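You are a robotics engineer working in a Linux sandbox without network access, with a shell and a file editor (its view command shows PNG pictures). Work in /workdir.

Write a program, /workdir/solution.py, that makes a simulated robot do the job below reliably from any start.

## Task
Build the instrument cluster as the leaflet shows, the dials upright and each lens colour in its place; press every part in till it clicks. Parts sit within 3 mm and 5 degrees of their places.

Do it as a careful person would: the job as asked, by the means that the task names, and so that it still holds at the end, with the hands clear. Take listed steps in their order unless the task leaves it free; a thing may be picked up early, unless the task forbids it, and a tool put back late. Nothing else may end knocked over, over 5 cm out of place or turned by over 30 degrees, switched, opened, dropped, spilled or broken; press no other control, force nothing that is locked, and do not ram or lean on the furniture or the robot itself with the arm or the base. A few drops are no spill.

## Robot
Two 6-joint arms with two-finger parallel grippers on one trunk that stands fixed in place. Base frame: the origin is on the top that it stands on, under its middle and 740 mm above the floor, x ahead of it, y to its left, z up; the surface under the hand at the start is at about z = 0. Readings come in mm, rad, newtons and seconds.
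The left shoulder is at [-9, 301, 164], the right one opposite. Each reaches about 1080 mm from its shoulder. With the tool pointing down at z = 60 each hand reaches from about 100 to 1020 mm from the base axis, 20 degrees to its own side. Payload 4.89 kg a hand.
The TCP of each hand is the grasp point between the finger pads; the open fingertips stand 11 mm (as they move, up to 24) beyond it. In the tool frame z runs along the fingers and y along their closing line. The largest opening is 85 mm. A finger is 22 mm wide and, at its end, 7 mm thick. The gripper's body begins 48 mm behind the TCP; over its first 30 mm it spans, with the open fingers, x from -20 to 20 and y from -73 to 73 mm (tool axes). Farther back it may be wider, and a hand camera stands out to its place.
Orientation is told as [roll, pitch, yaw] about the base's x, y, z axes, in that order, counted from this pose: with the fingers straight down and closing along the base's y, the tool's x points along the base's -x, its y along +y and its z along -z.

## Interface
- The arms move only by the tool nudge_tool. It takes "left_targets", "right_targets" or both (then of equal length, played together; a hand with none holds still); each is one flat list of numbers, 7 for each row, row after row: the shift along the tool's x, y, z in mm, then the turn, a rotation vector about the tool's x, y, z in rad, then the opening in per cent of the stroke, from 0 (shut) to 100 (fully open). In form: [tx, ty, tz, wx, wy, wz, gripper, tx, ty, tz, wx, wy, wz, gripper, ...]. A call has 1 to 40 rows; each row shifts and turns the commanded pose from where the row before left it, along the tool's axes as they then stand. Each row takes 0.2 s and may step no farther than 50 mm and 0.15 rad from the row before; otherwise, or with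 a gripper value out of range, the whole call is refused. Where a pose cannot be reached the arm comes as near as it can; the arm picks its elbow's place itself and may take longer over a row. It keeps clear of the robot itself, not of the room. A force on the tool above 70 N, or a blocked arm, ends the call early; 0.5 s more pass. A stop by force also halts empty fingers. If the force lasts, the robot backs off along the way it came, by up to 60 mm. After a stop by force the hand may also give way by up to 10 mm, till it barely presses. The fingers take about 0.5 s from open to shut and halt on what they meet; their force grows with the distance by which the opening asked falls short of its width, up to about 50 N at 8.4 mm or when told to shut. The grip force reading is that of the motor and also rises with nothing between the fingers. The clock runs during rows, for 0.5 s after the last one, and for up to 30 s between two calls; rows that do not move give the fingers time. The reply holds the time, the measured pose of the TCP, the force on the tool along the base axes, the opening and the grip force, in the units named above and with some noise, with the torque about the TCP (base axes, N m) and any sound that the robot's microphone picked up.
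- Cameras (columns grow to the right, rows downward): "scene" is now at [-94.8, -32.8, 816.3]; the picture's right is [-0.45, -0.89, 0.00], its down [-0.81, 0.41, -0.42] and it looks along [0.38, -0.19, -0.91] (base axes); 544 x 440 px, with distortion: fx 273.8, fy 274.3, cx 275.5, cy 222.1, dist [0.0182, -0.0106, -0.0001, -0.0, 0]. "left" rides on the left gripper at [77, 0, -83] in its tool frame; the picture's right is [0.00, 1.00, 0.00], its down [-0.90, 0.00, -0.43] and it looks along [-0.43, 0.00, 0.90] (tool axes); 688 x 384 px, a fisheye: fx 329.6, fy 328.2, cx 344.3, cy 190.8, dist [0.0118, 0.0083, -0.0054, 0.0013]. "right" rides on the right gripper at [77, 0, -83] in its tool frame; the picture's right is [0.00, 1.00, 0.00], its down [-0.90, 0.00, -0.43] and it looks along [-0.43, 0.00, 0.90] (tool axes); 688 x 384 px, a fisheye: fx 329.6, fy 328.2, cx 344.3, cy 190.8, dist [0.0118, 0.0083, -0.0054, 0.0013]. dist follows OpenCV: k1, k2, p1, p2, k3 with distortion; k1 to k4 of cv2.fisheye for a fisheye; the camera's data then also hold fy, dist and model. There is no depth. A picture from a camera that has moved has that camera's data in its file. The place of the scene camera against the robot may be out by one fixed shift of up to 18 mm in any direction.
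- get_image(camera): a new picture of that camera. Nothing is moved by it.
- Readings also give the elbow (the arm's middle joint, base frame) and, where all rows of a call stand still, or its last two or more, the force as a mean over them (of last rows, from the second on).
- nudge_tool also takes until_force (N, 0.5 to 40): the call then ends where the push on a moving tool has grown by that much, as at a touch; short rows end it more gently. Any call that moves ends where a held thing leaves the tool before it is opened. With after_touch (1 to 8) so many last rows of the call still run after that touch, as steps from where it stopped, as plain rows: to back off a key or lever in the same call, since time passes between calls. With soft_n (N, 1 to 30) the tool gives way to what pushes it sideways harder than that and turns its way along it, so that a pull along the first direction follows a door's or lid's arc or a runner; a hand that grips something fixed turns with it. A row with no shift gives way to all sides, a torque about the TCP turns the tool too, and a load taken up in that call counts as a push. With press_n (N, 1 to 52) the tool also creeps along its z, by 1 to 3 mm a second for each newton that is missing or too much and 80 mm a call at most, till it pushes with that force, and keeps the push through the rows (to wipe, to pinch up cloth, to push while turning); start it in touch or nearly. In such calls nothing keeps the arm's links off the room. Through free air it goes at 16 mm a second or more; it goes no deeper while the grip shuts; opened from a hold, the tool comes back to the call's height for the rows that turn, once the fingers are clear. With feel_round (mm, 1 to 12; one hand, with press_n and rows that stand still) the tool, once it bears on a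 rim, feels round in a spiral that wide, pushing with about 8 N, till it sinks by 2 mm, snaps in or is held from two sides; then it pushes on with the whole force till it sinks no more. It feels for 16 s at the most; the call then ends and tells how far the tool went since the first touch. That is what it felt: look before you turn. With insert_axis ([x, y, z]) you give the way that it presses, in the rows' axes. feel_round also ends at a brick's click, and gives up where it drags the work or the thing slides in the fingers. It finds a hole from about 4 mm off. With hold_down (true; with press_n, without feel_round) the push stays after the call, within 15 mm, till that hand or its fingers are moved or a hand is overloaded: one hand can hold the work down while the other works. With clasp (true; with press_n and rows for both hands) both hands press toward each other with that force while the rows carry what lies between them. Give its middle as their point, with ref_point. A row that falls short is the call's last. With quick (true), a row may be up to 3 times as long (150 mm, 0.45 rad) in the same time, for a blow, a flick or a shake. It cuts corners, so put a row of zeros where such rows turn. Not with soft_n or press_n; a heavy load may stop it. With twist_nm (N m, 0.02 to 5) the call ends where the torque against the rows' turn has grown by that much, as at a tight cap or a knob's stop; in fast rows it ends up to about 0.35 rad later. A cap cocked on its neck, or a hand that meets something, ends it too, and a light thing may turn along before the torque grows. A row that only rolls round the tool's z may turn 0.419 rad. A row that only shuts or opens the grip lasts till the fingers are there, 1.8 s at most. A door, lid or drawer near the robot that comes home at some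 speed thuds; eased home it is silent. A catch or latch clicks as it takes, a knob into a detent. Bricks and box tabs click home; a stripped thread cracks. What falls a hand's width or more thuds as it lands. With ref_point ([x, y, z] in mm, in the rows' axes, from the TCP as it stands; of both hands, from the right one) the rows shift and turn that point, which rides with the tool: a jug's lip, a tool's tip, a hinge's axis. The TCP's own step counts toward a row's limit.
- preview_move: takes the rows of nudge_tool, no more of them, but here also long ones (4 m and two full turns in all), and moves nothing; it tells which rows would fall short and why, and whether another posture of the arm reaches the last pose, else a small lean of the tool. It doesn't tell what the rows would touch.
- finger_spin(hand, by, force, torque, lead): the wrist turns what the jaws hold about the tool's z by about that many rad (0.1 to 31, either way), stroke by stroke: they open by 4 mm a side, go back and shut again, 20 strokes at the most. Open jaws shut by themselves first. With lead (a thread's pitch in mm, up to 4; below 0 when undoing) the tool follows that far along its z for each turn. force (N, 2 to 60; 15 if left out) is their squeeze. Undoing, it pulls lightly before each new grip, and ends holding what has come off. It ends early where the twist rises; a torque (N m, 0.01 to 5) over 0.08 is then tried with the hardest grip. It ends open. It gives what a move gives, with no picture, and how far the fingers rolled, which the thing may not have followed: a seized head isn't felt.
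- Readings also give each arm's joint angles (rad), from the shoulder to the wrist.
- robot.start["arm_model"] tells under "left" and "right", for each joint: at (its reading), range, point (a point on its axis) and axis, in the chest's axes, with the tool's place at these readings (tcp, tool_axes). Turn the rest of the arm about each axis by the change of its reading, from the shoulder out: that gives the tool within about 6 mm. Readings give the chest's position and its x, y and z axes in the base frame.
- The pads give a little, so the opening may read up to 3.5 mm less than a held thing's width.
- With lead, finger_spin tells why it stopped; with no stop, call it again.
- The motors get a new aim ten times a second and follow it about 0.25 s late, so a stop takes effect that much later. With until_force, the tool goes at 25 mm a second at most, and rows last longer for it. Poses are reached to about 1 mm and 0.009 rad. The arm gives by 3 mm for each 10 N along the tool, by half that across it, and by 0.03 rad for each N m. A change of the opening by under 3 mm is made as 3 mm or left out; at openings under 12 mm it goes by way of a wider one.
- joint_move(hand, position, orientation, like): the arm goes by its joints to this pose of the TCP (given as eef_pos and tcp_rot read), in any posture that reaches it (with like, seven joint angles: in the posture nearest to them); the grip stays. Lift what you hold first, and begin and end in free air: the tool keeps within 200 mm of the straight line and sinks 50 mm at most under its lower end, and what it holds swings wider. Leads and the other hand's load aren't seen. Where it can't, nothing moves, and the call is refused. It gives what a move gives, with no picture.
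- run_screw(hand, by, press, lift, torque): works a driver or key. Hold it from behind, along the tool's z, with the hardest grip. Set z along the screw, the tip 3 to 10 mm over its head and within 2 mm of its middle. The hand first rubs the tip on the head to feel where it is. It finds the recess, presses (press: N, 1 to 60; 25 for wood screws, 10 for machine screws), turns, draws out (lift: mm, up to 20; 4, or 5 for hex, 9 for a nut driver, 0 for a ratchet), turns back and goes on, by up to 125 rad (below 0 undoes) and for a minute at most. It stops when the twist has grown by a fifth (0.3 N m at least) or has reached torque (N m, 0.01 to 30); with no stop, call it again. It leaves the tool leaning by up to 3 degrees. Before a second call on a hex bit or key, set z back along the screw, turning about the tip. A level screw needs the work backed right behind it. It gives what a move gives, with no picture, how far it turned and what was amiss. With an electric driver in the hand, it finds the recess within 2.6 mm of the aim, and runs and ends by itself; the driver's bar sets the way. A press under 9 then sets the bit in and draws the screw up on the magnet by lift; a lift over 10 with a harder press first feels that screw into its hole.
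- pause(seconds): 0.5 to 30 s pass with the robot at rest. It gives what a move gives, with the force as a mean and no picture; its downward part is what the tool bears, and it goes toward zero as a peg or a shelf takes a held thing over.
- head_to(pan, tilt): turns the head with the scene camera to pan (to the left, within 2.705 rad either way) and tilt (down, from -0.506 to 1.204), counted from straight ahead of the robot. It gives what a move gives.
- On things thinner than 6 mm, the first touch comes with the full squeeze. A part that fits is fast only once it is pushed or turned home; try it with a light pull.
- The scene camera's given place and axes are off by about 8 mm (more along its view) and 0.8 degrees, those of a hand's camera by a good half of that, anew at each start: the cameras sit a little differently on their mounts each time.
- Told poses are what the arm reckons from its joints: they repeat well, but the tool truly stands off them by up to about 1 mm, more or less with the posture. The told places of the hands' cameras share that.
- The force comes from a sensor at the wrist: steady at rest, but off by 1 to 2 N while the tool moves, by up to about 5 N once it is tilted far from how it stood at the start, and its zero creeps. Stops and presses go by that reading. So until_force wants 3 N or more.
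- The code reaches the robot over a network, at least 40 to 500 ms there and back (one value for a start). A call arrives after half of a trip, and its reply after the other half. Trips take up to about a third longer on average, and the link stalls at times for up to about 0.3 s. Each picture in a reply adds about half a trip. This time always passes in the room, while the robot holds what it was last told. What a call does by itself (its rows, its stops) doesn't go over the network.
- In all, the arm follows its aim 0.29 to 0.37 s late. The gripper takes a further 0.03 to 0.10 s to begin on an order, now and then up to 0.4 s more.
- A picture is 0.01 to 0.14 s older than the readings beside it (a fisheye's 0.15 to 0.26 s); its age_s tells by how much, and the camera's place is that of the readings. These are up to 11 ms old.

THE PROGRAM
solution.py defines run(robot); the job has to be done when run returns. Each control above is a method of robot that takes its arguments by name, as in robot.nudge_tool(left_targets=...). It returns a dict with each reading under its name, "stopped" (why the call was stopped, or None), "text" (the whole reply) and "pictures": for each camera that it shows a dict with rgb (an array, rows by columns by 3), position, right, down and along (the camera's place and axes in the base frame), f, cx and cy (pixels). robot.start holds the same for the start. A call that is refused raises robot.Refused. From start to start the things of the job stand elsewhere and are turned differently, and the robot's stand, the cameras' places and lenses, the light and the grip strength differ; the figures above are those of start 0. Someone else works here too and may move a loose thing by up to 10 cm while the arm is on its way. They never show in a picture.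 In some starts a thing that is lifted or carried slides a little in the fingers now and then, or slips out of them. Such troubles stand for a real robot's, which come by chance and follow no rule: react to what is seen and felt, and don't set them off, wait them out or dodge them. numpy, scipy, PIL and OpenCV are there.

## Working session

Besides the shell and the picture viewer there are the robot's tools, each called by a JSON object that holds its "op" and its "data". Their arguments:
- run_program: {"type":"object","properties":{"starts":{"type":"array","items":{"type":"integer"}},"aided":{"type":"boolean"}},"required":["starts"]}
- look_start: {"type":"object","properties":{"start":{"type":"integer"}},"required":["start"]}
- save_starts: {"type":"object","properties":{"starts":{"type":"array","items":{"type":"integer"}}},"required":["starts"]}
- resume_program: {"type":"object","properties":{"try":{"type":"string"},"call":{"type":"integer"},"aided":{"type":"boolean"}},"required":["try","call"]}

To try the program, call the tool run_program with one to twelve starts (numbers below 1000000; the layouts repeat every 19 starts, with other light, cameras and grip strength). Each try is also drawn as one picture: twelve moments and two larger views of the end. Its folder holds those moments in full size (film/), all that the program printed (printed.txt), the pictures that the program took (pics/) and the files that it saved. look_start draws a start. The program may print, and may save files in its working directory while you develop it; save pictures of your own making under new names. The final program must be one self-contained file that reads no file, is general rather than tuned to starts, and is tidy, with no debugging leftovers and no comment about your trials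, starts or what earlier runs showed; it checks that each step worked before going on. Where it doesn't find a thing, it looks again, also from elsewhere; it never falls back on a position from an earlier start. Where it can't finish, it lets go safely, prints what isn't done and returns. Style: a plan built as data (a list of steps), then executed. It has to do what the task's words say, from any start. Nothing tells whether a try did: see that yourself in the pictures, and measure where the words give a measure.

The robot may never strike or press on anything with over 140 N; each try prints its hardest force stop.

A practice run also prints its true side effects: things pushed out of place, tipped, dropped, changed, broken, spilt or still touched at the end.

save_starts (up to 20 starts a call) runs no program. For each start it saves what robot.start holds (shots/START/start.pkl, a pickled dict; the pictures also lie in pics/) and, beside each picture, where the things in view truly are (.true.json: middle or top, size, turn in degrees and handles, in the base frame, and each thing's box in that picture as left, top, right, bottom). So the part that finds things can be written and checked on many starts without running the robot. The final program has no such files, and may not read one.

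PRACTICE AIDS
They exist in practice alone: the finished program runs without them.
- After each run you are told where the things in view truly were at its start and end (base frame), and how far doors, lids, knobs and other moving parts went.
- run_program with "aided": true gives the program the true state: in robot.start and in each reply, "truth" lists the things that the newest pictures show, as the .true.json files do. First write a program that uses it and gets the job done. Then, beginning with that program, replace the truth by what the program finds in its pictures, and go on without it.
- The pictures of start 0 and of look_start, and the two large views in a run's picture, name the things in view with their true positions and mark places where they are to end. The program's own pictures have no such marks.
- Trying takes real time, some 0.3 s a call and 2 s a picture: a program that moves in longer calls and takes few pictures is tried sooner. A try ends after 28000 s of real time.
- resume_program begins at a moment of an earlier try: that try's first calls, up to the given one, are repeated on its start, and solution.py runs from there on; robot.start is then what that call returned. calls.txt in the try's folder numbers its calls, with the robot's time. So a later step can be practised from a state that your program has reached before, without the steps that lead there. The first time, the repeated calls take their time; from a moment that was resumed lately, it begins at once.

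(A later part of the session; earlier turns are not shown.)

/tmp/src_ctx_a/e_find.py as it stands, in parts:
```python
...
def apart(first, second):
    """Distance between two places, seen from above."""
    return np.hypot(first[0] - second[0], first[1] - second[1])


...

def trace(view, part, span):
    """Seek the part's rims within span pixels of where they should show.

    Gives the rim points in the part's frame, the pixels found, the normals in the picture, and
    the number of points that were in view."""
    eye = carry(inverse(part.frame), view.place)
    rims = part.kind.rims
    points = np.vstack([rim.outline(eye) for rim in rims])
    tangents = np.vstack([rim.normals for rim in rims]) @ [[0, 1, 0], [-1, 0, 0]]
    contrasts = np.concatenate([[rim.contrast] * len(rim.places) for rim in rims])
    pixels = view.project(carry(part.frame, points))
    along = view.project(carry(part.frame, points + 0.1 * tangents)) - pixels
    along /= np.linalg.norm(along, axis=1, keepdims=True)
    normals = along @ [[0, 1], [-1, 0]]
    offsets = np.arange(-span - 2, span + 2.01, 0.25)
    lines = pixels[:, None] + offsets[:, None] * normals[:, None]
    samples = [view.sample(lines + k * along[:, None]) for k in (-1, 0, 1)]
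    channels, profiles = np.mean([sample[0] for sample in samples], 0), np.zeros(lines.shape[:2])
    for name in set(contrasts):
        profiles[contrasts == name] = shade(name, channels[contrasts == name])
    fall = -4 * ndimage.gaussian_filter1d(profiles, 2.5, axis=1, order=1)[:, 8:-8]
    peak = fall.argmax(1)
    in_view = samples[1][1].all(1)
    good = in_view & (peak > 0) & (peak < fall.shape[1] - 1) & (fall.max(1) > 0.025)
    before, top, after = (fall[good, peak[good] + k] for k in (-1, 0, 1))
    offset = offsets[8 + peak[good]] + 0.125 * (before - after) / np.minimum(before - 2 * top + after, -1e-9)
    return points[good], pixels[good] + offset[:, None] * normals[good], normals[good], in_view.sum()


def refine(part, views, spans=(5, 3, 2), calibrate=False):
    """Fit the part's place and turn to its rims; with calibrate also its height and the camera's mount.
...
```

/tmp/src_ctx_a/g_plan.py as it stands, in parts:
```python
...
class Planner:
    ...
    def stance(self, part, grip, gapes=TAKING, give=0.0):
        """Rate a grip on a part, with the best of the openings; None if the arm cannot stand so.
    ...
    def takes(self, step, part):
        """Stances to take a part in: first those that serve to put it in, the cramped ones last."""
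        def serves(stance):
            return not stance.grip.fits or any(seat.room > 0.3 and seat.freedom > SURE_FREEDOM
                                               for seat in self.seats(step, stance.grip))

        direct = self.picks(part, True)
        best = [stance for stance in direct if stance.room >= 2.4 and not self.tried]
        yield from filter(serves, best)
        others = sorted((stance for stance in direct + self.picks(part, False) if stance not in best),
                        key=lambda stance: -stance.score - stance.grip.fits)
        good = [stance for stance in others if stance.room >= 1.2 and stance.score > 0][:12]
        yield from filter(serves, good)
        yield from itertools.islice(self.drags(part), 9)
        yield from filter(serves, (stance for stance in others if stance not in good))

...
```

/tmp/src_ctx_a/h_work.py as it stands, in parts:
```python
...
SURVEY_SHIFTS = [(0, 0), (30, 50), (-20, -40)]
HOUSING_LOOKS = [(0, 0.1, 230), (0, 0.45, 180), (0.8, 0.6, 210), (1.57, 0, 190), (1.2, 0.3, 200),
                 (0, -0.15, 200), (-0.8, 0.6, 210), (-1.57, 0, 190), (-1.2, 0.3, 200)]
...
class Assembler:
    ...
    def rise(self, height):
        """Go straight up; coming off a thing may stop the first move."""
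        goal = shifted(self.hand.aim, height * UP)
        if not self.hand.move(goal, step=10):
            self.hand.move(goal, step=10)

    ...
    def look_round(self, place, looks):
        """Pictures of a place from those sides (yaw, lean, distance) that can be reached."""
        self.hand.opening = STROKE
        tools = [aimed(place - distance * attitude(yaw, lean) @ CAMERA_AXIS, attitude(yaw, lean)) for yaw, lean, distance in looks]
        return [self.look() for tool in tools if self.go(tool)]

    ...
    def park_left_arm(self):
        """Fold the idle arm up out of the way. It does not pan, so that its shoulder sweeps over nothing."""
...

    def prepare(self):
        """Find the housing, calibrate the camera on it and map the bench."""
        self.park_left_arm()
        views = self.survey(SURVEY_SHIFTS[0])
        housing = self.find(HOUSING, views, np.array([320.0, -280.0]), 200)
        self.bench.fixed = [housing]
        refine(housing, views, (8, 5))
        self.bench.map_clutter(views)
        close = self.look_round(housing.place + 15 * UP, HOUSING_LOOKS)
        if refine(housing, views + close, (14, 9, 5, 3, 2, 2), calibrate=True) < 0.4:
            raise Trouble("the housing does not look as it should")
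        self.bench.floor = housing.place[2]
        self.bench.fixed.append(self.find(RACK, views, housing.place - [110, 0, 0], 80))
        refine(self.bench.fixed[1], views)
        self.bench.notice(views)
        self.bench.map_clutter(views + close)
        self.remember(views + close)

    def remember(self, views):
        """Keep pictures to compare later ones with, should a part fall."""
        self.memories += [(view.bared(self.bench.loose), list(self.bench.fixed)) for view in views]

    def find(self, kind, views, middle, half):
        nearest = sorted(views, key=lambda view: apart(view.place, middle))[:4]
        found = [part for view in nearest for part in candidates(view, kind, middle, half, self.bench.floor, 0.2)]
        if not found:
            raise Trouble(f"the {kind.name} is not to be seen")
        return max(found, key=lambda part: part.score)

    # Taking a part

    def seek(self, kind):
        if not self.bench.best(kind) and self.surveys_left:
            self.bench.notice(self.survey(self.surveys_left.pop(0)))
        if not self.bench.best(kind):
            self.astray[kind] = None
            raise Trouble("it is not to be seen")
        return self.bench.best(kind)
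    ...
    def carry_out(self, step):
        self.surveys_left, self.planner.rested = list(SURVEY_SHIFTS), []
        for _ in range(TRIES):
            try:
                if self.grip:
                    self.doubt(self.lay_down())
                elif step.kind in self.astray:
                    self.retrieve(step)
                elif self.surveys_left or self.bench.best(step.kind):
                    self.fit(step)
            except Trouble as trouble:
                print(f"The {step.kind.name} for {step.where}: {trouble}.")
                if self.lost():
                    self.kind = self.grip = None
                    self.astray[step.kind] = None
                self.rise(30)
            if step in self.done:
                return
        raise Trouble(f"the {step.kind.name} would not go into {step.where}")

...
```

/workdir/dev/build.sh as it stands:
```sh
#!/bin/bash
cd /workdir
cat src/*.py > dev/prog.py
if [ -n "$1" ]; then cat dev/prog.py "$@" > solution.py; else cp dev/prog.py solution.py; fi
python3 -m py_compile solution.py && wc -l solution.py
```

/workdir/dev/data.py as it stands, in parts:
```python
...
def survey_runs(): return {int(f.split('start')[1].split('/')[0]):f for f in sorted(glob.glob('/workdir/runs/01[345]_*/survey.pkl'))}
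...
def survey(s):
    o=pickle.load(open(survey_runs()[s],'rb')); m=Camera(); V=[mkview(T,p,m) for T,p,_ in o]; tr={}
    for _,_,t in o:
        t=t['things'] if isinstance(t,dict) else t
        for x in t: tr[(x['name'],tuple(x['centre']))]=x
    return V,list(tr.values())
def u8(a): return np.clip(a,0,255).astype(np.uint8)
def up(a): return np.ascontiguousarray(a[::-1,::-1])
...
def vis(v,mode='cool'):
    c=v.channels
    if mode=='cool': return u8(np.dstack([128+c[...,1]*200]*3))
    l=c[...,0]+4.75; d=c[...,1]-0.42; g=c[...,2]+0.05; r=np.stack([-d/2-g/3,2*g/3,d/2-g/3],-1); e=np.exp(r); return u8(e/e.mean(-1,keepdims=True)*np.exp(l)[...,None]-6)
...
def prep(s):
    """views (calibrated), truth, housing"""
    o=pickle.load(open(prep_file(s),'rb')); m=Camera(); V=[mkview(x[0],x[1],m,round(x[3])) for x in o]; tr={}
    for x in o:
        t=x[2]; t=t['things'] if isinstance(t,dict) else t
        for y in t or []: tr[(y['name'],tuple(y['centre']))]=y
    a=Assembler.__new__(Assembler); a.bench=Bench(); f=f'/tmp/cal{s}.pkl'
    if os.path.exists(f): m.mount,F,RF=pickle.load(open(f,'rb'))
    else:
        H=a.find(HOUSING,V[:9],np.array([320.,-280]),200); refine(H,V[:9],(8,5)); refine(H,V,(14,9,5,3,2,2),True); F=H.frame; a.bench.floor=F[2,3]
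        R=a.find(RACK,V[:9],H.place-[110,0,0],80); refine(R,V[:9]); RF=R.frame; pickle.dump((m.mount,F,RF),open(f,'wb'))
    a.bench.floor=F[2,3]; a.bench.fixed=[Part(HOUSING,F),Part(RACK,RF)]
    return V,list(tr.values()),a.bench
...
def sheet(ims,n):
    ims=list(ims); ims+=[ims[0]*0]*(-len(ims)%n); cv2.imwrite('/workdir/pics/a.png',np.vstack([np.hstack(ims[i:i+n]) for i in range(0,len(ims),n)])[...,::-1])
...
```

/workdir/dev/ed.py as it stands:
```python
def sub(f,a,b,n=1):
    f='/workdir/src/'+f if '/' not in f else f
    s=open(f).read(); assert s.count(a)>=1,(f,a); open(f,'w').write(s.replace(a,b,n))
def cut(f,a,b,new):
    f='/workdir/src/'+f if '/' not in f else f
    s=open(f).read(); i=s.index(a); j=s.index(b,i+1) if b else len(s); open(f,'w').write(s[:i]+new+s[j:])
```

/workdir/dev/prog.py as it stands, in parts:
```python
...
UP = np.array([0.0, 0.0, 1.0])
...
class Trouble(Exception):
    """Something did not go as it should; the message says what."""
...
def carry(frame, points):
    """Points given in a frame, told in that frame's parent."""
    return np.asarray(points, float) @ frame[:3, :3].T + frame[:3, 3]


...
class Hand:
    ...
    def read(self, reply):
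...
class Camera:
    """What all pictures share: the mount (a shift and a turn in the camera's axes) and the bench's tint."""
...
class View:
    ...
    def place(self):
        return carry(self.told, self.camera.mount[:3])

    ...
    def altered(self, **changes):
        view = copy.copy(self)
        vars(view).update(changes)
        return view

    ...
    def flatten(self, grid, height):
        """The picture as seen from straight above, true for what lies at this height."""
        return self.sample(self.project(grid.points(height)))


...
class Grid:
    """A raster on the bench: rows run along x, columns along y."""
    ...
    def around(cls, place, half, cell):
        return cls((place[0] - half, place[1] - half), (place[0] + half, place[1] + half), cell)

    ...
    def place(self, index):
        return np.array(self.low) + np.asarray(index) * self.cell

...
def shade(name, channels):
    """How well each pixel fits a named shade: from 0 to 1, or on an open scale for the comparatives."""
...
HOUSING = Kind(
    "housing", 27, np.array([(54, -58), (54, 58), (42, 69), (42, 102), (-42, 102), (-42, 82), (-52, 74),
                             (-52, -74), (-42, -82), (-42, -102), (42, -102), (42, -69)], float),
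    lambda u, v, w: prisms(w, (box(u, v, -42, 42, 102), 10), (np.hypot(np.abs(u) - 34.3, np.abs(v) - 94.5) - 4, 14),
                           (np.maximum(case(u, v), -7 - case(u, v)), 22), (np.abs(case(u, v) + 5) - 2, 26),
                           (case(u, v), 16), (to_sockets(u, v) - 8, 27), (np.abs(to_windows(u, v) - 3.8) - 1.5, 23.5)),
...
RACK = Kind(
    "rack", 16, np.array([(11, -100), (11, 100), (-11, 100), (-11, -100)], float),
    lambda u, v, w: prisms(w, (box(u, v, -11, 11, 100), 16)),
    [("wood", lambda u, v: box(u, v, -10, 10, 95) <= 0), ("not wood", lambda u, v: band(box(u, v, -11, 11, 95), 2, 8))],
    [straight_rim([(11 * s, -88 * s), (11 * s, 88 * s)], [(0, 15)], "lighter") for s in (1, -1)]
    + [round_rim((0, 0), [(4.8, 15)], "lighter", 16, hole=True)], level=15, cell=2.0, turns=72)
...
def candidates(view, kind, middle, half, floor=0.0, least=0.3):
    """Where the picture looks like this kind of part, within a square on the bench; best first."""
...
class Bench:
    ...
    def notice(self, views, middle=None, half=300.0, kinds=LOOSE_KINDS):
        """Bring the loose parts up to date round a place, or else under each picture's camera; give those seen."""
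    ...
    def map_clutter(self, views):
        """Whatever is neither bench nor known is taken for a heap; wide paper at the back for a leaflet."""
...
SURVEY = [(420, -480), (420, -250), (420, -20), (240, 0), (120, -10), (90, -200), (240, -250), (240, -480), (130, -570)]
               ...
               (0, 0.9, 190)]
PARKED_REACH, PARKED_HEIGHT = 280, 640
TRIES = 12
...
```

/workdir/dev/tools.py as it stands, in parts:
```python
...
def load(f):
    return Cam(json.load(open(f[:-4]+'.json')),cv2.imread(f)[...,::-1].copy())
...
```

```bash
cd /workdir/dev; cat > /tmp/h2.py <<'EOF'
import sys; sys.path.insert(0,'/workdir/dev')
from data import *
V,tr=survey(36); ims=[]
for v in V:
    c=candidates(v,HOUSING,np.mean(SURVEY,0),240,0,0.15); print(v.place.round(),[(p.place[:2].round(),round(np.degrees(p.yaw)),round(p.score,2)) for p in c])
for k in (1,2,3,6):
    g=Grid.around((330,-205),130,0.8); ch,cl=V[k].flatten(g,22); ims.append(up(vis(V[k].altered(channels=ch),'rgb')))
    ims.append(up(u8(np.dstack([shade('white',ch)*255*cl,shade('white',ch)*255,shade('steel blue',ch)*255]))))
sheet(ims,4)
print(pickle.load(open('/tmp/cal36.pkl','rb'))[1][:3,3] if os.path.exists('/tmp/cal36.pkl') else '')
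EOF
python /tmp/h2.py
```

```text
[ 418. -478.  328.] []
[ 417. -249.  327.] [(array([ 333., -193.]), 5, np.float64(0.31))]
[417. -19. 327.] [(array([ 336., -190.]), 0, np.float64(0.41))]
[236.   1. 327.] [(array([ 327., -184.]), 5, np.float64(0.31))]
[117. -10. 328.] [(array([ 321., -187.]), 5, np.float64(0.17))]
[  87. -198.  328.] [(array([ 291., -187.]), 0, np.float64(0.23))]
[ 237. -250.  328.] [(array([ 327., -193.]), 0, np.float64(0.32))]
[ 237. -479.  328.] [(array([ 327., -208.]), 0, np.float64(0.45))]
[ 127. -568.  328.] []
```

View /workdir/pics/a.png

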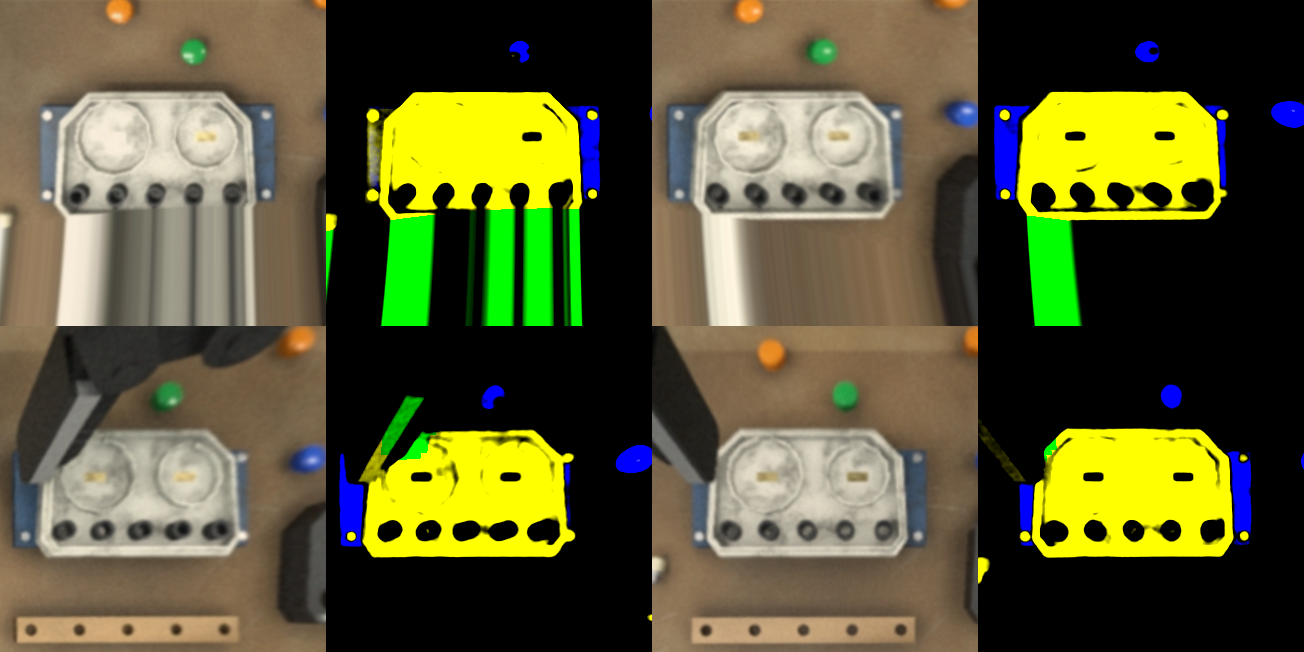

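```bash
cd /workdir/dev; python - <<'EOF'
from ed import *
cut('h_work.py','    def prepare(self):','    def remember(self',
'''    def prepare(self):
        """Get to know the workplace; if the pictures do not tell, look again from other places."""
        self.park_left_arm()
        for shift in SURVEY_SHIFTS:
            try:
                self.camera, self.bench.floor = Camera(), 0.0
                return self.map_bench(self.survey(shift))
            except Trouble as trouble:
                print(f"The workplace: {trouble}.")
                self.rise(30)
        raise Trouble("the workplace cannot be made out")

    def map_bench(self, views):
        """Find the housing, calibrate the camera on it and find what lies round it."""
        housing = find_fixture(HOUSING, views, np.mean(SURVEY, 0), 240, self.bench.floor)
        self.bench.fixed = [housing]
        refine(housing, views, (8, 5))
        self.bench.map_clutter(views)
        close = self.look_round(housing.place + 15 * UP, HOUSING_LOOKS)
        if refine(housing, views + close, (14, 9, 5, 3, 2, 2), calibrate=True) < 0.4:
            raise Trouble("the housing does not look as it should")
        self.bench.floor = housing.place[2]
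        rack = find_fixture(RACK, views, housing.place, 200, self.bench.floor)
        refine(rack, views)
        self.bench.fixed.append(rack)
        self.bench.notice(views)
        self.bench.map_clutter(views + close)
        self.remember(views + close)

''')
cut('h_work.py','    def find(self, kind, views','    # Taking a part','')
sub('e_find.py','def trace(view','''def find_fixture(kind, views, middle, half, floor):
    """The likeliest place, within a square, of a thing that is there once; steep views count the most."""
    found = [(part.score - apart(part.place, view.place) / 700, part)
             for view in views for part in candidates(view, kind, middle, half, floor, 0.2)]
    if not found:
        raise Trouble(f"the {kind.name} is not to be seen")
    return max(found, key=lambda pair: pair[0])[1]


def trace(view''')
sub('g_plan.py','if stance.room >= 2.4 and not self.tried]','if stance.room >= 2.4 and stance.freedom > 15 and not self.tried]')
sub('h_work.py','''            except Trouble as trouble:
                print(f"The {step.kind''','''            except (Trouble, self.robot.Refused) as trouble:
                print(f"The {step.kind''')
sub('/workdir/dev/data.py','a.find(HOUSING,V[:9],np.array([320.,-280]),200)','find_fixture(HOUSING,V[:9],np.mean(SURVEY,0),240,0)')
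sub('/workdir/dev/data.py','a.find(RACK,V[:9],H.place-[110,0,0],80)','find_fixture(RACK,V[:9],H.place,200,F[2,3])')
EOF
./build.sh; cat > /tmp/h.py <<'EOF'
import sys; sys.path.insert(0,'/workdir/dev')
from data import *
import time
from multiprocessing import Pool
cv2.setNumThreads(1)
def one(s):
    V,tr=survey(s); H=find_fixture(HOUSING,V,np.mean(SURVEY,0),240,0); refine(H,V,(8,5)); t0=time.time()
    found=[(p.score-apart(p.place,v.place)/700,p) for v in V for p in candidates(v,RACK,H.place,200,0,0.2)]
    sc,r=max(found,key=lambda p:p[0]); other=max([s for s,p in found if apart(p.place,r.place)>60],default=-1); refine(r,V)
    print(s,'rack %.2f other %.2f'%(sc,other),round(np.degrees(r.yaw))%180,(r.place-H.place).round()[:2],'%.1fs'%(time.time()-t0),flush=True)
if __name__=='__main__': Pool(2).map(one,sorted(survey_runs()),1)
EOF
python /tmp/h.py
```

```text
1817 solution.py
19 rack 0.71 other 0.42 2 [-114.    4.] 8.7s
20 rack 0.51 other 0.45 0 [-119.    3.] 8.8s
21 rack 0.77 other 0.29 0 [-114.    5.] 8.4s
22 rack 0.77 other 0.45 0 [-114.    4.] 8.2s
23 rack 0.78 other 0.36 0 [-114.    4.] 7.3s
24 rack 0.71 other 0.30 0 [-116.    4.] 7.4s
25 rack 0.58 other 0.47 0 [-114.    6.] 7.8s
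26 rack 0.80 other 0.37 0 [-115.    5.] 7.7s
27 rack 0.85 other 0.43 0 [-117.    4.] 7.6s
28 rack 0.81 other 0.39 1 [-115.    6.] 7.6s
30 rack 0.79 other 0.33 0 [-116.    5.] 7.8s
29 rack 0.83 other 0.41 0 [-116.    5.] 8.0s
32 rack 0.76 other 0.41 0 [-115.    5.] 7.8s
31 rack 0.74 other 0.40 0 [-116.    5.] 8.1s
34 rack 0.75 other 0.43 0 [-114.    5.] 7.8s
33 rack 0.69 other 0.36 1 [-115.    5.] 8.2s
35 rack 0.84 other 0.35 0 [-115.    5.] 8.0s
36 rack 0.72 other 0.41 0 [-112.   -1.] 8.1s
37 rack 0.82 other 0.35 0 [-116.    6.] 7.8s
```

```bash
cd /workdir/dev; python - <<'EOF'
from ed import *
sub('h_work.py','find_fixture(RACK, views, housing.place, 200, self.bench.floor)','find_fixture(RACK, views, carry(housing.frame, BEFORE_HOUSING), 80, self.bench.floor)')
sub('h_work.py','PARKED_REACH, PARKED_HEIGHT = 280, 640','BEFORE_HOUSING = (-110, 0, 0)\nPARKED_REACH, PARKED_HEIGHT = 280, 640')
sub('/workdir/dev/data.py','find_fixture(RACK,V[:9],H.place,200,F[2,3])','find_fixture(RACK,V[:9],H.place-[110,0,0],80,F[2,3])')
EOF
./build.sh; cp -r ../src /tmp/src_ctx_b; cd ..; awk 'length>120{print FILENAME":"FNR": "length}' src/*.py | tr '\n' ' ' | sed 's/src\///g'; python - <<'EOF'
import ast
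t=ast.parse(open('/workdir/dev/prog.py').read())
for n in ast.walk(t):
    if isinstance(n,(ast.FunctionDef,ast.ClassDef)) and not ast.get_docstring(n) and n.end_lineno-n.lineno>=4: print(n.name,end=' ')
names={}
for n in ast.walk(t):
    if isinstance(n,ast.Name) and isinstance(n.ctx,ast.Load): names[n.id]=1
    if isinstance(n,ast.Attribute) and isinstance(n.ctx,ast.Load): names[n.attr]=1
print('\nunused:')
for n in ast.walk(t):
    if isinstance(n,(ast.FunctionDef,ast.ClassDef)) and n.name not in names: print(n.name,end=' ')
    if isinstance(n,ast.Name) and isinstance(n.ctx,ast.Store) and n.id not in names: print(n.id,end=' ')
    if isinstance(n,ast.Attribute) and isinstance(n.ctx,ast.Store) and n.attr not in names: print(n.attr,end=' ')
EOF
```

```text
1818 solution.py
b_arm.py:67: 125 c_view.py:52: 121 d_parts.py:128: 139 d_parts.py:190: 125 d_parts.py:197: 143 d_parts.py:220: 122 d_parts.py:222: 132 d_parts.py:223: 135 d_parts.py:233: 122 d_parts.py:247: 129 d_parts.py:248: 131 d_parts.py:249: 121 d_parts.py:278: 123 d_parts.py:279: 131 d_parts.py:282: 133 d_parts.py:291: 124 e_find.py:54: 122 e_find.py:115: 127 e_stray.py:103: 122 e_stray.py:143: 130 e_stray.py:147: 123 e_stray.py:149: 125 e_stray.py:166: 129 e_stray.py:170: 144 e_stray.py:191: 124 e_stray.py:193: 144 e_stray.py:198: 135 e_stray.py:199: 122 e_stray.py:200: 131 e_stray.py:201: 137 e_stray.py:205: 141 e_stray.py:206: 126 e_stray.py:216: 132 f_bench.py:28: 123 f_bench.py:33: 127 f_bench.py:35: 124 f_bench.py:41: 126 f_bench.py:86: 123 g_plan.py:135: 122 g_plan.py:173: 121 g_plan.py:198: 124 g_plan.py:199: 125 g_plan.py:201: 124 h_work.py:52: 129 h_work.py:81: 128 h_work.py:87: 131 h_work.py:307: 124 lens_kind dial_kind bezel_kind Part Planner Assembler run __init__ posture tool read rows __init__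 project __init__ look seek come_down drag take lay_down locate tick_off fit carry_out strengths 
unused:
wrap run __init__ __init__ __init__ __init__ __init__ __init__ __init__ _ _ _ _ _ _ _ _ _ _ _ _ _ _ _ _ _ _ _ _ _ _ _ 
```

```bash
cd /workdir; dev/build.sh dev/t_log.py
```

```text
1925 solution.py
```

{"op": "run_program", "data": {"starts": [95,97,98,99,101,102,103,104,105,106], "aided": true}}

```text
start 95: the program ran to its end; ended at 1849 s after 970 calls; force stops 0; side effects: none; picture: runs/047_start95/film.png
truly, at the start (base frame, mm): warning bulb middle [368.0, 99.0, 6.0], turned -45.0 degrees; warning bulb middle [354.0, -319.0, 6.0], turned 156.0 degrees; warning bulb middle [412.0, -371.0, 6.0], turned 52.0 degrees; warning bulb middle [448.0, -488.0, 6.0], turned -88.0 degrees; warning bulb middle [399.0, -438.0, 6.0], turned 173.0 degrees; speedometer middle [99.0, -220.0, 13.0], turned 104.0 degrees; fuel gauge middle [254.0, -45.0, 13.0], turned -24.0 degrees; cluster cover middle [224.0, -412.0, 20.0], turned -90.0 degrees; large bezel middle [138.0, -1.0, 7.0], turned -162.0 degrees; small bezel middle [372.0, -30.0, 7.0], turned -131.0 degrees; orange lens middle [189.0, -70.0, 8.0], turned 28.0 degrees; green lens middle [381.0, -257.0, 8.0], turned -155.0 degrees; blue lens middle [369.0, -201.0, 8.0], turned 49.0 degrees; red lens middle [350.0, -465.0, 8.0], turned 76.0 degrees; orange lens middle [59.0, -290.0, 8.0], turned -147.0 degrees; leaflet middle [572.0, -141.0, 133.0], turned -87.0 degrees
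truly, at the end (base frame, mm): warning bulb middle [257.0, -205.0, 32.0], turned 59.0 degrees; warning bulb middle [257.0, -237.0, 32.0], turned 59.0 degrees; warning bulb middle [257.0, -173.0, 32.0], turned -18.0 degrees; warning bulb middle [257.0, -269.0, 32.0], turned 58.0 degrees; warning bulb middle [257.0, -141.0, 32.0], turned -73.0 degrees; speedometer middle [306.0, -170.0, 29.0], turned -90.0 degrees; fuel gauge middle [306.0, -247.0, 29.0], turned -90.0 degrees; cluster cover middle [340.0, -225.0, 40.0], turned -109.0 degrees; large bezel middle [138.0, -1.0, 7.0], turned -162.0 degrees; small bezel middle [372.0, -30.0, 7.0], turned -131.0 degrees; orange lens middle [189.0, -70.0, 8.0], turned 28.0 degrees; green lens middle [395.0, -262.0, 8.0], turned -163.0 degrees; blue lens middle [434.0, -236.0, 8.0], turned 48.0 degrees; red lens middle [350.0, -465.0, 8.0], turned 76.0 degrees; orange lens middle [59.0, -290.0, 8.0], turned -147.0 degrees; leaflet middle [572.0, -141.0, 133.0], turned -87.0 degrees
The cover for the housing: stopped in row 10 (right hand): the held thing left the tool; the commanded pose is now the measured one.
The cover for the housing: it did not click.
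The cover for the housing: stopped in row 9 (right hand): the held thing left the tool; the commanded pose is now the measured one.
The cover for the housing: it is not to be found.
The cover for the housing: it is not to be seen.
The cover for the housing: it is not to be found.
The cover for the housing: it is not to be seen.
The cover for the housing: it is not to be found.
The cover for the housing: it is not to be seen.
The cover for the housing: it is not to be found.
Stopped: the cover would not go into the housing.
Not done: the cover is not in the housing.
Not done: the large bezel is not in the left window.
Not done: the small bezel is not in the right window.
Not done: the green lens is not in hole 2.
Not done: the red lens is not in hole 4.
Not done: the orange lens is not in hole 1.
Not done: the blue lens is not in hole 3.
Not done: the orange lens is not in hole 5.
calls 970 clock 1848.8 cpu 244

start 97: the program ran to its end; ended at 868 s after 451 calls; force stops 0; side effects: none; picture: runs/047_start97/film.png
truly, at the start (base frame, mm): warning bulb middle [472.0, -354.0, 6.0], turned 105.0 degrees; warning bulb middle [422.0, -107.0, 6.0], turned 116.0 degrees; warning bulb middle [420.0, -185.0, 6.0], turned -116.0 degrees; warning bulb middle [398.0, -23.0, 6.0], turned 162.0 degrees; warning bulb middle [279.0, -321.0, 6.0], turned 104.0 degrees; speedometer middle [197.0, -91.0, 13.0], turned -88.0 degrees; fuel gauge middle [492.0, 24.0, 13.0], turned -100.0 degrees; cluster cover middle [252.0, -460.0, 20.0], turned 123.0 degrees; large bezel middle [250.0, 8.0, 7.0], turned -43.0 degrees; small bezel middle [324.0, -96.0, 7.0], turned -130.0 degrees; orange lens middle [423.0, -241.0, 8.0], turned -146.0 degrees;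 green lens middle [477.0, -296.0, 8.0], turned 73.0 degrees; blue lens middle [157.0, -214.0, 8.0], turned 38.0 degrees; red lens middle [508.0, -504.0, 8.0], turned 154.0 degrees; orange lens middle [435.0, -403.0, 8.0], turned -113.0 degrees; leaflet middle [616.0, -243.0, 133.0], turned -88.0 degrees
truly, at the end (base frame, mm): warning bulb middle [307.0, -223.0, 32.0], turned 59.0 degrees; warning bulb middle [307.0, -287.0, 32.0], turned 60.0 degrees; warning bulb middle [307.0, -255.0, 32.0], turned 59.0 degrees; warning bulb middle [307.0, -319.0, 32.0], turned 59.0 degrees; warning bulb middle [307.0, -191.0, 32.0], turned -29.0 degrees; speedometer middle [356.0, -220.0, 29.0], turned -90.0 degrees; fuel gauge middle [356.0, -297.0, 29.0], turned -90.0 degrees; cluster cover middle [339.0, -255.0, 42.0], turned -90.0 degrees; large bezel middle [354.0, -220.0, 50.0], turned -71.0 degrees; small bezel middle [354.0, -297.0, 50.0], turned -158.0 degrees; orange lens middle [307.0, -319.0, 51.0], turned 154.0 degrees; green lens middle [307.0, -223.0, 51.0], turned 88.0 degrees; blue lens middle [307.0, -255.0, 51.0], turned 68.0 degrees; red lens middle [307.0, -287.0, 51.0], turned -175.0 degrees; orange lens middle [308.0, -191.0, 51.0], turned -38.0 degrees; leaflet middle [616.0, -243.0, 133.0], turned -88.0 degrees
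calls 451 clock 868.1 cpu 77

start 98: the program ran to its end; ended at 984 s after 487 calls; force stops 0; side effects: none; picture: runs/047_start98/film.png
truly, at the start (base frame, mm): warning bulb middle [271.0, -221.0, 6.0], turned -144.0 degrees; warning bulb middle [182.0, -126.0, 6.0], turned 10.0 degrees; warning bulb middle [313.0, -121.0, 6.0], turned 28.0 degrees; warning bulb middle [272.0, -266.0, 6.0], turned -171.0 degrees; warning bulb middle [431.0, -140.0, 6.0], turned -6.0 degrees; speedometer middle [230.0, 47.0, 13.0], turned -71.0 degrees; fuel gauge middle [413.0, -64.0, 13.0], turned -79.0 degrees; cluster cover middle [226.0, -470.0, 20.0], turned -154.0 degrees; large bezel middle [326.0, -24.0, 7.0], turned -86.0 degrees; small bezel middle [135.0, -208.0, 7.0], turned 133.0 degrees; orange lens middle [430.0, -207.0, 8.0], turned 115.0 degrees; green lens middle [384.0, -414.0, 8.0], turned -32.0 degrees; blue lens middle [123.0, -290.0, 8.0], turned -139.0 degrees; red lens middle [450.0, -256.0, 8.0], turned 45.0 degrees; orange lens middle [470.0, -380.0, 8.0], turned 124.0 degrees; friction plate middle [408.0, -635.0, 12.0], turned -90.0 degrees
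truly, at the end (base frame, mm): warning bulb middle [307.0, -191.0, 32.0], turned 59.0 degrees; warning bulb middle [307.0, -319.0, 32.0], turned 59.0 degrees; warning bulb middle [307.0, -287.0, 32.0], turned 59.0 degrees; warning bulb middle [307.0, -223.0, 32.0], turned 59.0 degrees; warning bulb middle [307.0, -255.0, 32.0], turned 62.0 degrees; speedometer middle [356.0, -220.0, 29.0], turned -93.0 degrees; fuel gauge middle [356.0, -297.0, 29.0], turned -90.0 degrees; cluster cover middle [339.0, -255.0, 42.0], turned -90.0 degrees; large bezel middle [354.0, -220.0, 50.0], turned -113.0 degrees; small bezel middle [354.0, -297.0, 50.0], turned 88.0 degrees; orange lens middle [307.0, -319.0, 51.0], turned 40.0 degrees; green lens middle [307.0, -223.0, 51.0], turned 13.0 degrees; blue lens middle [307.0, -255.0, 51.0], turned -4.0 degrees; red lens middle [307.0, -287.0, 51.0], turned 45.0 degrees; orange lens middle [307.0, -191.0, 51.0], turned 80.0 degrees; leaflet middle [615.0, -270.0, 133.0], turned -90.0 degrees
calls 487 clock 983.7 cpu 74

start 99: the program ran to its end; ended at 878 s after 414 calls; force stops 0; side effects: none; picture: runs/047_start99/film.png
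truly, at the start (base frame, mm): warning bulb middle [473.0, -341.0, 6.0], turned -93.0 degrees; warning bulb middle [439.0, -194.0, 6.0], turned 142.0 degrees; warning bulb middle [105.0, -231.0, 6.0], turned -17.0 degrees; warning bulb middle [155.0, -270.0, 6.0], turned -141.0 degrees; warning bulb middle [187.0, -107.0, 6.0], turned 96.0 degrees; speedometer middle [226.0, 12.0, 13.0], turned -152.0 degrees; fuel gauge middle [316.0, 4.0, 13.0], turned 137.0 degrees; cluster cover middle [296.0, -454.0, 20.0], turned -98.0 degrees; large bezel middle [440.0, -70.0, 7.0], turned 114.0 degrees; small bezel middle [98.0, -169.0, 7.0], turned -138.0 degrees; orange lens middle [319.0, -70.0, 8.0], turned -90.0 degrees; green lens middle [167.0, -513.0, 8.0], turned -13.0 degrees; blue lens middle [256.0, -332.0, 8.0], turned 113.0 degrees; red lens middle [455.0, -271.0, 8.0], turned -29.0 degrees; orange lens middle [447.0, -436.0, 8.0], turned -110.0 degrees; leaflet middle [609.0, -251.0, 133.0], turned -86.0 degrees
truly, at the end (base frame, mm): warning bulb middle [307.0, -287.0, 32.0], turned 60.0 degrees; warning bulb middle [307.0, -319.0, 32.0], turned 59.0 degrees; warning bulb middle [307.0, -255.0, 32.0], turned 58.0 degrees; warning bulb middle [307.0, -223.0, 32.0], turned 60.0 degrees; speedometer middle [356.0, -220.0, 29.0], turned -88.0 degrees; fuel gauge middle [356.0, -297.0, 29.0], turned -88.0 degrees; cluster cover middle [339.0, -255.0, 42.0], turned -90.0 degrees; large bezel middle [354.0, -220.0, 50.0], turned 101.0 degrees; small bezel middle [354.0, -297.0, 50.0], turned 179.0 degrees; orange lens middle [307.0, -319.0, 51.0], turned -179.0 degrees; green lens middle [307.0, -223.0, 51.0], turned -178.0 degrees; blue lens middle [307.0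, -255.0, 51.0], turned 159.0 degrees; red lens middle [307.0, -287.0, 51.0], turned -29.0 degrees; orange lens middle [307.0, -191.0, 51.0], turned -20.0 degrees; leaflet middle [609.0, -251.0, 133.0], turned -86.0 degrees; friction plate middle [275.0, -635.0, 12.0], turned -90.0 degrees
calls 414 clock 877.7 cpu 71

start 101: the program ran to its end; ended at 901 s after 481 calls; force stops 1, the hardest at 70 N; side effects: none; picture: runs/047_start101/film.png
truly, at the start (base frame, mm): warning bulb middle [319.0, -131.0, 6.0], turned -156.0 degrees; warning bulb middle [416.0, -217.0, 6.0], turned 112.0 degrees; warning bulb middle [190.0, -336.0, 6.0], turned -8.0 degrees; warning bulb middle [256.0, -336.0, 6.0], turned -100.0 degrees; warning bulb middle [340.0, -565.0, 6.0], turned -85.0 degrees; speedometer middle [128.0, -113.0, 13.0], turned 83.0 degrees; fuel gauge middle [468.0, -259.0, 13.0], turned -172.0 degrees; cluster cover middle [218.0, -553.0, 20.0], turned -45.0 degrees; large bezel middle [449.0, -355.0, 7.0], turned 160.0 degrees; small bezel middle [320.0, -189.0, 7.0], turned 13.0 degrees; orange lens middle [455.0, -525.0, 8.0], turned 30.0 degrees; green lens middle [396.0, -529.0, 8.0], turned 12.0 degrees; blue lens middle [463.0, -572.0, 8.0], turned -109.0 degrees; red lens middle [138.0, -309.0, 8.0], turned 129.0 degrees; orange lens middle [421.0, -613.0, 8.0], turned -105.0 degrees; footrest washer middle [398.0, 95.0, 12.0], turned -90.0 degrees
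truly, at the end (base frame, mm): warning bulb middle [307.0, -419.0, 32.0], turned 59.0 degrees; warning bulb middle [307.0, -291.0, 32.0], turned 43.0 degrees; warning bulb middle [307.0, -323.0, 32.0], turned 61.0 degrees; warning bulb middle [307.0, -355.0, 32.0], turned 59.0 degrees; warning bulb middle [307.0, -387.0, 32.0], turned 60.0 degrees; speedometer middle [356.0, -320.0, 29.0], turned -88.0 degrees; fuel gauge middle [356.0, -397.0, 29.0], turned -88.0 degrees; cluster cover middle [339.0, -355.0, 42.0], turned -90.0 degrees; large bezel middle [354.0, -320.0, 50.0], turned 175.0 degrees; small bezel middle [354.0, -397.0, 50.0], turned -16.0 degrees; orange lens middle [307.0, -291.0, 51.0], turned 1.0 degrees; green lens middle [307.0, -323.0, 51.0], turned 43.0 degrees; blue lens middle [307.0, -355.0, 51.0], turned -123.0 degrees; red lens middle [307.0, -387.0, 51.0], turned 174.0 degrees; orange lens middle [307.0, -419.0, 51.0], turned -120.0 degrees; leaflet middle [609.0, -383.0, 133.0], turned -91.0 degrees
The speedometer for the left well: the fingers closed to 0 mm instead of 55.
calls 481 clock 900.7 cpu 76

start 102: the program ran to its end; ended at 1005 s after 487 calls; force stops 0; side effects: none; picture: runs/047_start102/film.png
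truly, at the start (base frame, mm): warning bulb middle [254.0, -77.0, 6.0], turned -51.0 degrees; warning bulb middle [257.0, -347.0, 6.0], turned 150.0 degrees; warning bulb middle [307.0, -102.0, 6.0], turned 29.0 degrees; warning bulb middle [169.0, -329.0, 6.0], turned -93.0 degrees; warning bulb middle [195.0, -386.0, 6.0], turned -102.0 degrees; speedometer middle [125.0, -21.0, 13.0], turned -143.0 degrees; fuel gauge middle [444.0, -109.0, 13.0], turned -24.0 degrees; cluster cover middle [280.0, -462.0, 20.0], turned -91.0 degrees; large bezel middle [118.0, -232.0, 7.0], turned -43.0 degrees; small bezel middle [432.0, -221.0, 7.0], turned -81.0 degrees; orange lens middle [442.0, -425.0, 8.0], turned -49.0 degrees; green lens middle [153.0, -384.0, 8.0], turned -134.0 degrees; blue lens middle [461.0, -301.0, 8.0], turned 42.0 degrees; red lens middle [272.0, -220.0, 8.0], turned -39.0 degrees; orange lens middle [429.0, -375.0, 8.0], turned 27.0 degrees; leaflet middle [608.0, -210.0, 133.0], turned -92.0 degrees
truly, at the end (base frame, mm): warning bulb middle [307.0, -191.0, 32.0], turned -30.0 degrees; warning bulb middle [307.0, -255.0, 32.0], turned 59.0 degrees; warning bulb middle [307.0, -319.0, 32.0], turned 58.0 degrees; warning bulb middle [307.0, -287.0, 32.0], turned 59.0 degrees; warning bulb middle [307.0, -223.0, 32.0], turned 59.0 degrees; speedometer middle [356.0, -220.0, 29.0], turned -88.0 degrees; fuel gauge middle [356.0, -297.0, 29.0], turned -90.0 degrees; cluster cover middle [339.0, -255.0, 42.0], turned -90.0 degrees; large bezel middle [354.0, -220.0, 50.0], turned -147.0 degrees; small bezel middle [354.0, -297.0, 50.0], turned -95.0 degrees; orange lens middle [307.0, -191.0, 51.0], turned 26.0 degrees; green lens middle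 [307.0, -223.0, 51.0], turned -180.0 degrees; blue lens middle [307.0, -255.0, 51.0], turned 103.0 degrees; red lens middle [307.0, -287.0, 51.0], turned -54.0 degrees; orange lens middle [307.0, -319.0, 51.0], turned -17.0 degrees; leaflet middle [608.0, -210.0, 133.0], turned -92.0 degrees
calls 487 clock 1005.1 cpu 75

start 103: the program ran to its end; ended at 573 s after 602 calls; force stops 0; side effects: none; picture: runs/047_start103/film.png
truly, at the start (base frame, mm): warning bulb middle [450.0, -268.0, 6.0], turned -133.0 degrees; warning bulb middle [250.0, -333.0, 6.0], turned 77.0 degrees; warning bulb middle [329.0, -65.0, 6.0], turned -62.0 degrees; warning bulb middle [179.0, -308.0, 6.0], turned 164.0 degrees; speedometer middle [210.0, -85.0, 13.0], turned -179.0 degrees; fuel gauge middle [440.0, 12.0, 13.0], turned 13.0 degrees; cluster cover middle [211.0, -461.0, 20.0], turned -125.0 degrees; large bezel middle [110.0, -19.0, 7.0], turned 40.0 degrees; small bezel middle [414.0, -86.0, 7.0], turned 152.0 degrees; orange lens middle [153.0, -223.0, 8.0], turned -123.0 degrees; green lens middle [443.0, -379.0, 8.0], turned 109.0 degrees; blue lens middle [252.0, -229.0, 8.0], turned -13.0 degrees; red lens middle [383.0, -494.0, 8.0], turned -39.0 degrees; orange lens middle [422.0, -437.0, 8.0], turned 14.0 degrees; clutch spring middle [285.0, -741.0, 12.0], turned -90.0 degrees; clutch spring middle [337.0, -741.0, 12.0], turned -90.0 degrees
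truly, at the end (base frame, mm): warning bulb middle [307.0, -223.0, 32.0], turned 59.0 degrees; warning bulb middle [307.0, -255.0, 32.0], turned 59.0 degrees; warning bulb middle [255.0, -336.0, 6.0], turned -14.0 degrees; warning bulb middle [307.0, -319.0, 32.0], turned 59.0 degrees; warning bulb middle [307.0, -287.0, 32.0], turned 60.0 degrees; speedometer middle [210.0, -85.0, 13.0], turned -179.0 degrees; fuel gauge middle [440.0, 12.0, 13.0], turned 13.0 degrees; cluster cover middle [211.0, -461.0, 20.0], turned -125.0 degrees; large bezel middle [110.0, -19.0, 7.0], turned 40.0 degrees; small bezel middle [414.0, -86.0, 7.0], turned 152.0 degrees; orange lens middle [153.0, -223.0, 8.0], turned -123.0 degrees; green lens middle [443.0, -379.0, 8.0], turned 109.0 degrees; blue lens middle [252.0, -229.0, 8.0], turned -13.0 degrees; red lens middle [383.0, -494.0, 8.0], turned -39.0 degrees; orange lens middle [422.0, -437.0, 8.0], turned 14.0 degrees; friction plate middle [275.0, -635.0, 12.0], turned -90.0 degrees
The bulb for socket 1: the hand cannot get there.
The bulb for socket 1: the hand cannot get there.
The bulb for socket 1: the hand cannot get there.
The bulb for socket 1: the hand cannot get there.
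The bulb for socket 1: the hand cannot get there.
The bulb for socket 1: the hand cannot get there.
The bulb for socket 1: the hand cannot get there.
The bulb for socket 1: the hand cannot get there.
The bulb for socket 1: the hand cannot get there.
Stopped: the bulb would not go into socket 1.
Not done: the bulb is not in socket 1.
Not done: the speedometer is not in the left well.
Not done: the fuel gauge is not in the right well.
Not done: the cover is not in the housing.
Not done: the large bezel is not in the left window.
Not done: the small bezel is not in the right window.
Not done: the green lens is not in hole 2.
Not done: the red lens is not in hole 4.
Not done: the orange lens is not in hole 1.
Not done: the blue lens is not in hole 3.
Not done: the orange lens is not in hole 5.
calls 602 clock 572.5 cpu 83

start 104: the program ran to its end; ended at 840 s after 440 calls; force stops 0; side effects: none; picture: runs/047_start104/film.png
truly, at the start (base frame, mm): warning bulb middle [185.0, -194.0, 6.0], turned 46.0 degrees; warning bulb middle [400.0, 0.0, 6.0], turned 134.0 degrees; warning bulb middle [188.0, -339.0, 6.0], turned 37.0 degrees; warning bulb middle [149.0, 13.0, 6.0], turned 3.0 degrees; speedometer middle [266.0, -82.0, 13.0], turned 173.0 degrees; fuel gauge middle [229.0, 63.0, 13.0], turned -147.0 degrees; cluster cover middle [231.0, -456.0, 20.0], turned 18.0 degrees; large bezel middle [466.0, -149.0, 7.0], turned 25.0 degrees; small bezel middle [163.0, -130.0, 7.0], turned -9.0 degrees; orange lens middle [480.0, -387.0, 8.0], turned 8.0 degrees; green lens middle [263.0, -348.0, 8.0], turned -143.0 degrees; blue lens middle [433.0, -216.0, 8.0], turned -178.0 degrees; red lens middle [442.0, -261.0, 8.0], turned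 -61.0 degrees; orange lens middle [379.0, -96.0, 8.0], turned 19.0 degrees; leaflet middle [625.0, -283.0, 133.0], turned -92.0 degrees; footrest washer middle [398.0, 195.0, 12.0], turned -90.0 degrees
truly, at the end (base frame, mm): warning bulb middle [307.0, -287.0, 32.0], turned 59.0 degrees; warning bulb middle [307.0, -223.0, 32.0], turned 59.0 degrees; warning bulb middle [307.0, -255.0, 32.0], turned 61.0 degrees; warning bulb middle [307.0, -319.0, 32.0], turned 59.0 degrees; speedometer middle [356.0, -220.0, 29.0], turned -89.0 degrees; fuel gauge middle [356.0, -297.0, 29.0], turned -89.0 degrees; cluster cover middle [339.0, -255.0, 42.0], turned -90.0 degrees; large bezel middle [354.0, -220.0, 50.0], turned 26.0 degrees; small bezel middle [354.0, -297.0, 50.0], turned -52.0 degrees; orange lens middle [307.0, -191.0, 51.0], turned 84.0 degrees; green lens middle [307.0, -223.0, 51.0], turned -157.0 degrees; blue lens middle [307.0, -255.0, 51.0], turned -133.0 degrees; red lens middle [307.0, -287.0, 51.0], turned -60.0 degrees; orange lens middle [307.0, -319.0, 51.0], turned -70.0 degrees; leaflet middle [625.0, -283.0, 133.0], turned -92.0 degrees; friction plate middle [275.0, -635.0, 12.0], turned -90.0 degrees
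The bulb for socket 4: the fingers closed to 0 mm instead of 12.
calls 440 clock 839.5 cpu 70

start 105: the program ran to its end; ended at 955 s after 459 calls; force stops 0; side effects: none; picture: runs/047_start105/film.png
truly, at the start (base frame, mm): warning bulb middle [223.0, -116.0, 6.0], turned 9.0 degrees; warning bulb middle [167.0, -381.0, 6.0], turned -146.0 degrees; warning bulb middle [137.0, -262.0, 6.0], turned -123.0 degrees; warning bulb middle [338.0, -433.0, 6.0], turned 74.0 degrees; warning bulb middle [454.0, -268.0, 6.0], turned -67.0 degrees; speedometer middle [75.0, -157.0, 13.0], turned -16.0 degrees; fuel gauge middle [407.0, 26.0, 13.0], turned 37.0 degrees; cluster cover middle [217.0, -497.0, 20.0], turned -7.0 degrees; large bezel middle [405.0, -76.0, 7.0], turned -32.0 degrees; small bezel middle [462.0, -182.0, 7.0], turned 20.0 degrees; orange lens middle [439.0, -322.0, 8.0], turned -83.0 degrees; green lens middle [157.0, -335.0, 8.0], turned 144.0 degrees; blue lens middle [390.0, -449.0, 8.0], turned 49.0 degrees; red lens middle [382.0, -511.0, 8.0], turned 33.0 degrees; orange lens middle [261.0, -347.0, 8.0], turned -31.0 degrees; clutch spring middle [285.0, -741.0, 12.0], turned -90.0 degrees
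truly, at the end (base frame, mm): warning bulb middle [307.0, -287.0, 32.0], turned 58.0 degrees; warning bulb middle [307.0, -191.0, 32.0], turned 58.0 degrees; warning bulb middle [307.0, -255.0, 32.0], turned 58.0 degrees; warning bulb middle [307.0, -319.0, 32.0], turned 60.0 degrees; warning bulb middle [307.0, -223.0, 32.0], turned 59.0 degrees; speedometer middle [356.0, -220.0, 29.0], turned -89.0 degrees; fuel gauge middle [356.0, -297.0, 29.0], turned -89.0 degrees; cluster cover middle [339.0, -255.0, 42.0], turned -90.0 degrees; large bezel middle [354.0, -220.0, 50.0], turned -47.0 degrees; small bezel middle [354.0, -297.0, 50.0], turned 7.0 degrees; orange lens middle [307.0, -191.0, 51.0], turned -144.0 degrees; green lens middle [307.0, -223.0, 51.0], turned -96.0 degrees; blue lens middle [307.0, -255.0, 51.0], turned 140.0 degrees; red lens middle [307.0, -287.0, 51.0], turned 79.0 degrees; orange lens middle [307.0, -319.0, 51.0], turned -121.0 degrees; leaflet middle [613.0, -224.0, 133.0], turned -88.0 degrees
calls 459 clock 954.6 cpu 74

start 106: the program ran to its end; ended at 1155 s after 494 calls; force stops 1, the hardest at 70 N; side effects: none; picture: runs/047_start106/film.png
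truly, at the start (base frame, mm): warning bulb middle [471.0, -220.0, 6.0], turned -57.0 degrees; warning bulb middle [292.0, 40.0, 6.0], turned 74.0 degrees; warning bulb middle [194.0, -18.0, 6.0], turned 161.0 degrees; warning bulb middle [136.0, 7.0, 6.0], turned -112.0 degrees; warning bulb middle [487.0, -329.0, 6.0], turned -162.0 degrees; speedometer middle [121.0, -102.0, 13.0], turned 123.0 degrees; fuel gauge middle [431.0, -44.0, 13.0], turned -157.0 degrees; cluster cover middle [281.0, -453.0, 20.0], turned 172.0 degrees; large bezel middle [264.0, -66.0, 7.0], turned -70.0 degrees; small bezel middle [418.0, -154.0, 7.0], turned -31.0 degrees; orange lens middle [294.0, -130.0, 8.0], turned 91.0 degrees; green lens middle [441.0, -321.0, 8.0], turned -67.0 degrees; blue lens middle [262.0, -193.0, 8.0], turned 179.0 degrees; red lens middle [271.0, -310.0, 8.0], turned -90.0 degrees; orange lens middle [410.0, -447.0, 8.0], turned -55.0 degrees; friction plate middle [408.0, -635.0, 12.0], turned -90.0 degrees
truly, at the end (base frame, mm): warning bulb middle [307.0, -223.0, 32.0], turned 59.0 degrees; warning bulb middle [307.0, -255.0, 32.0], turned 59.0 degrees; warning bulb middle [307.0, -319.0, 32.0], turned 58.0 degrees; warning bulb middle [307.0, -287.0, 32.0], turned 60.0 degrees; speedometer middle [356.0, -220.0, 29.0], turned -89.0 degrees; fuel gauge middle [356.0, -297.0, 29.0], turned -87.0 degrees; cluster cover middle [339.0, -255.0, 42.0], turned -90.0 degrees; large bezel middle [354.0, -220.0, 50.0], turned -98.0 degrees; small bezel middle [354.0, -297.0, 50.0], turned -44.0 degrees; orange lens middle [307.0, -319.0, 51.0], turned -43.0 degrees; green lens middle [307.0, -223.0, 51.0], turned -52.0 degrees; blue lens middle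 [307.0, -255.0, 51.0], turned -121.0 degrees; red lens middle [307.0, -287.0, 51.0], turned -75.0 degrees; orange lens middle [307.0, -191.0, 51.0], turned -84.0 degrees; leaflet middle [622.0, -305.0, 133.0], turned -89.0 degrees; friction plate middle [275.0, -635.0, 12.0], turned -90.0 degrees
calls 494 clock 1154.5 cpu 77
```

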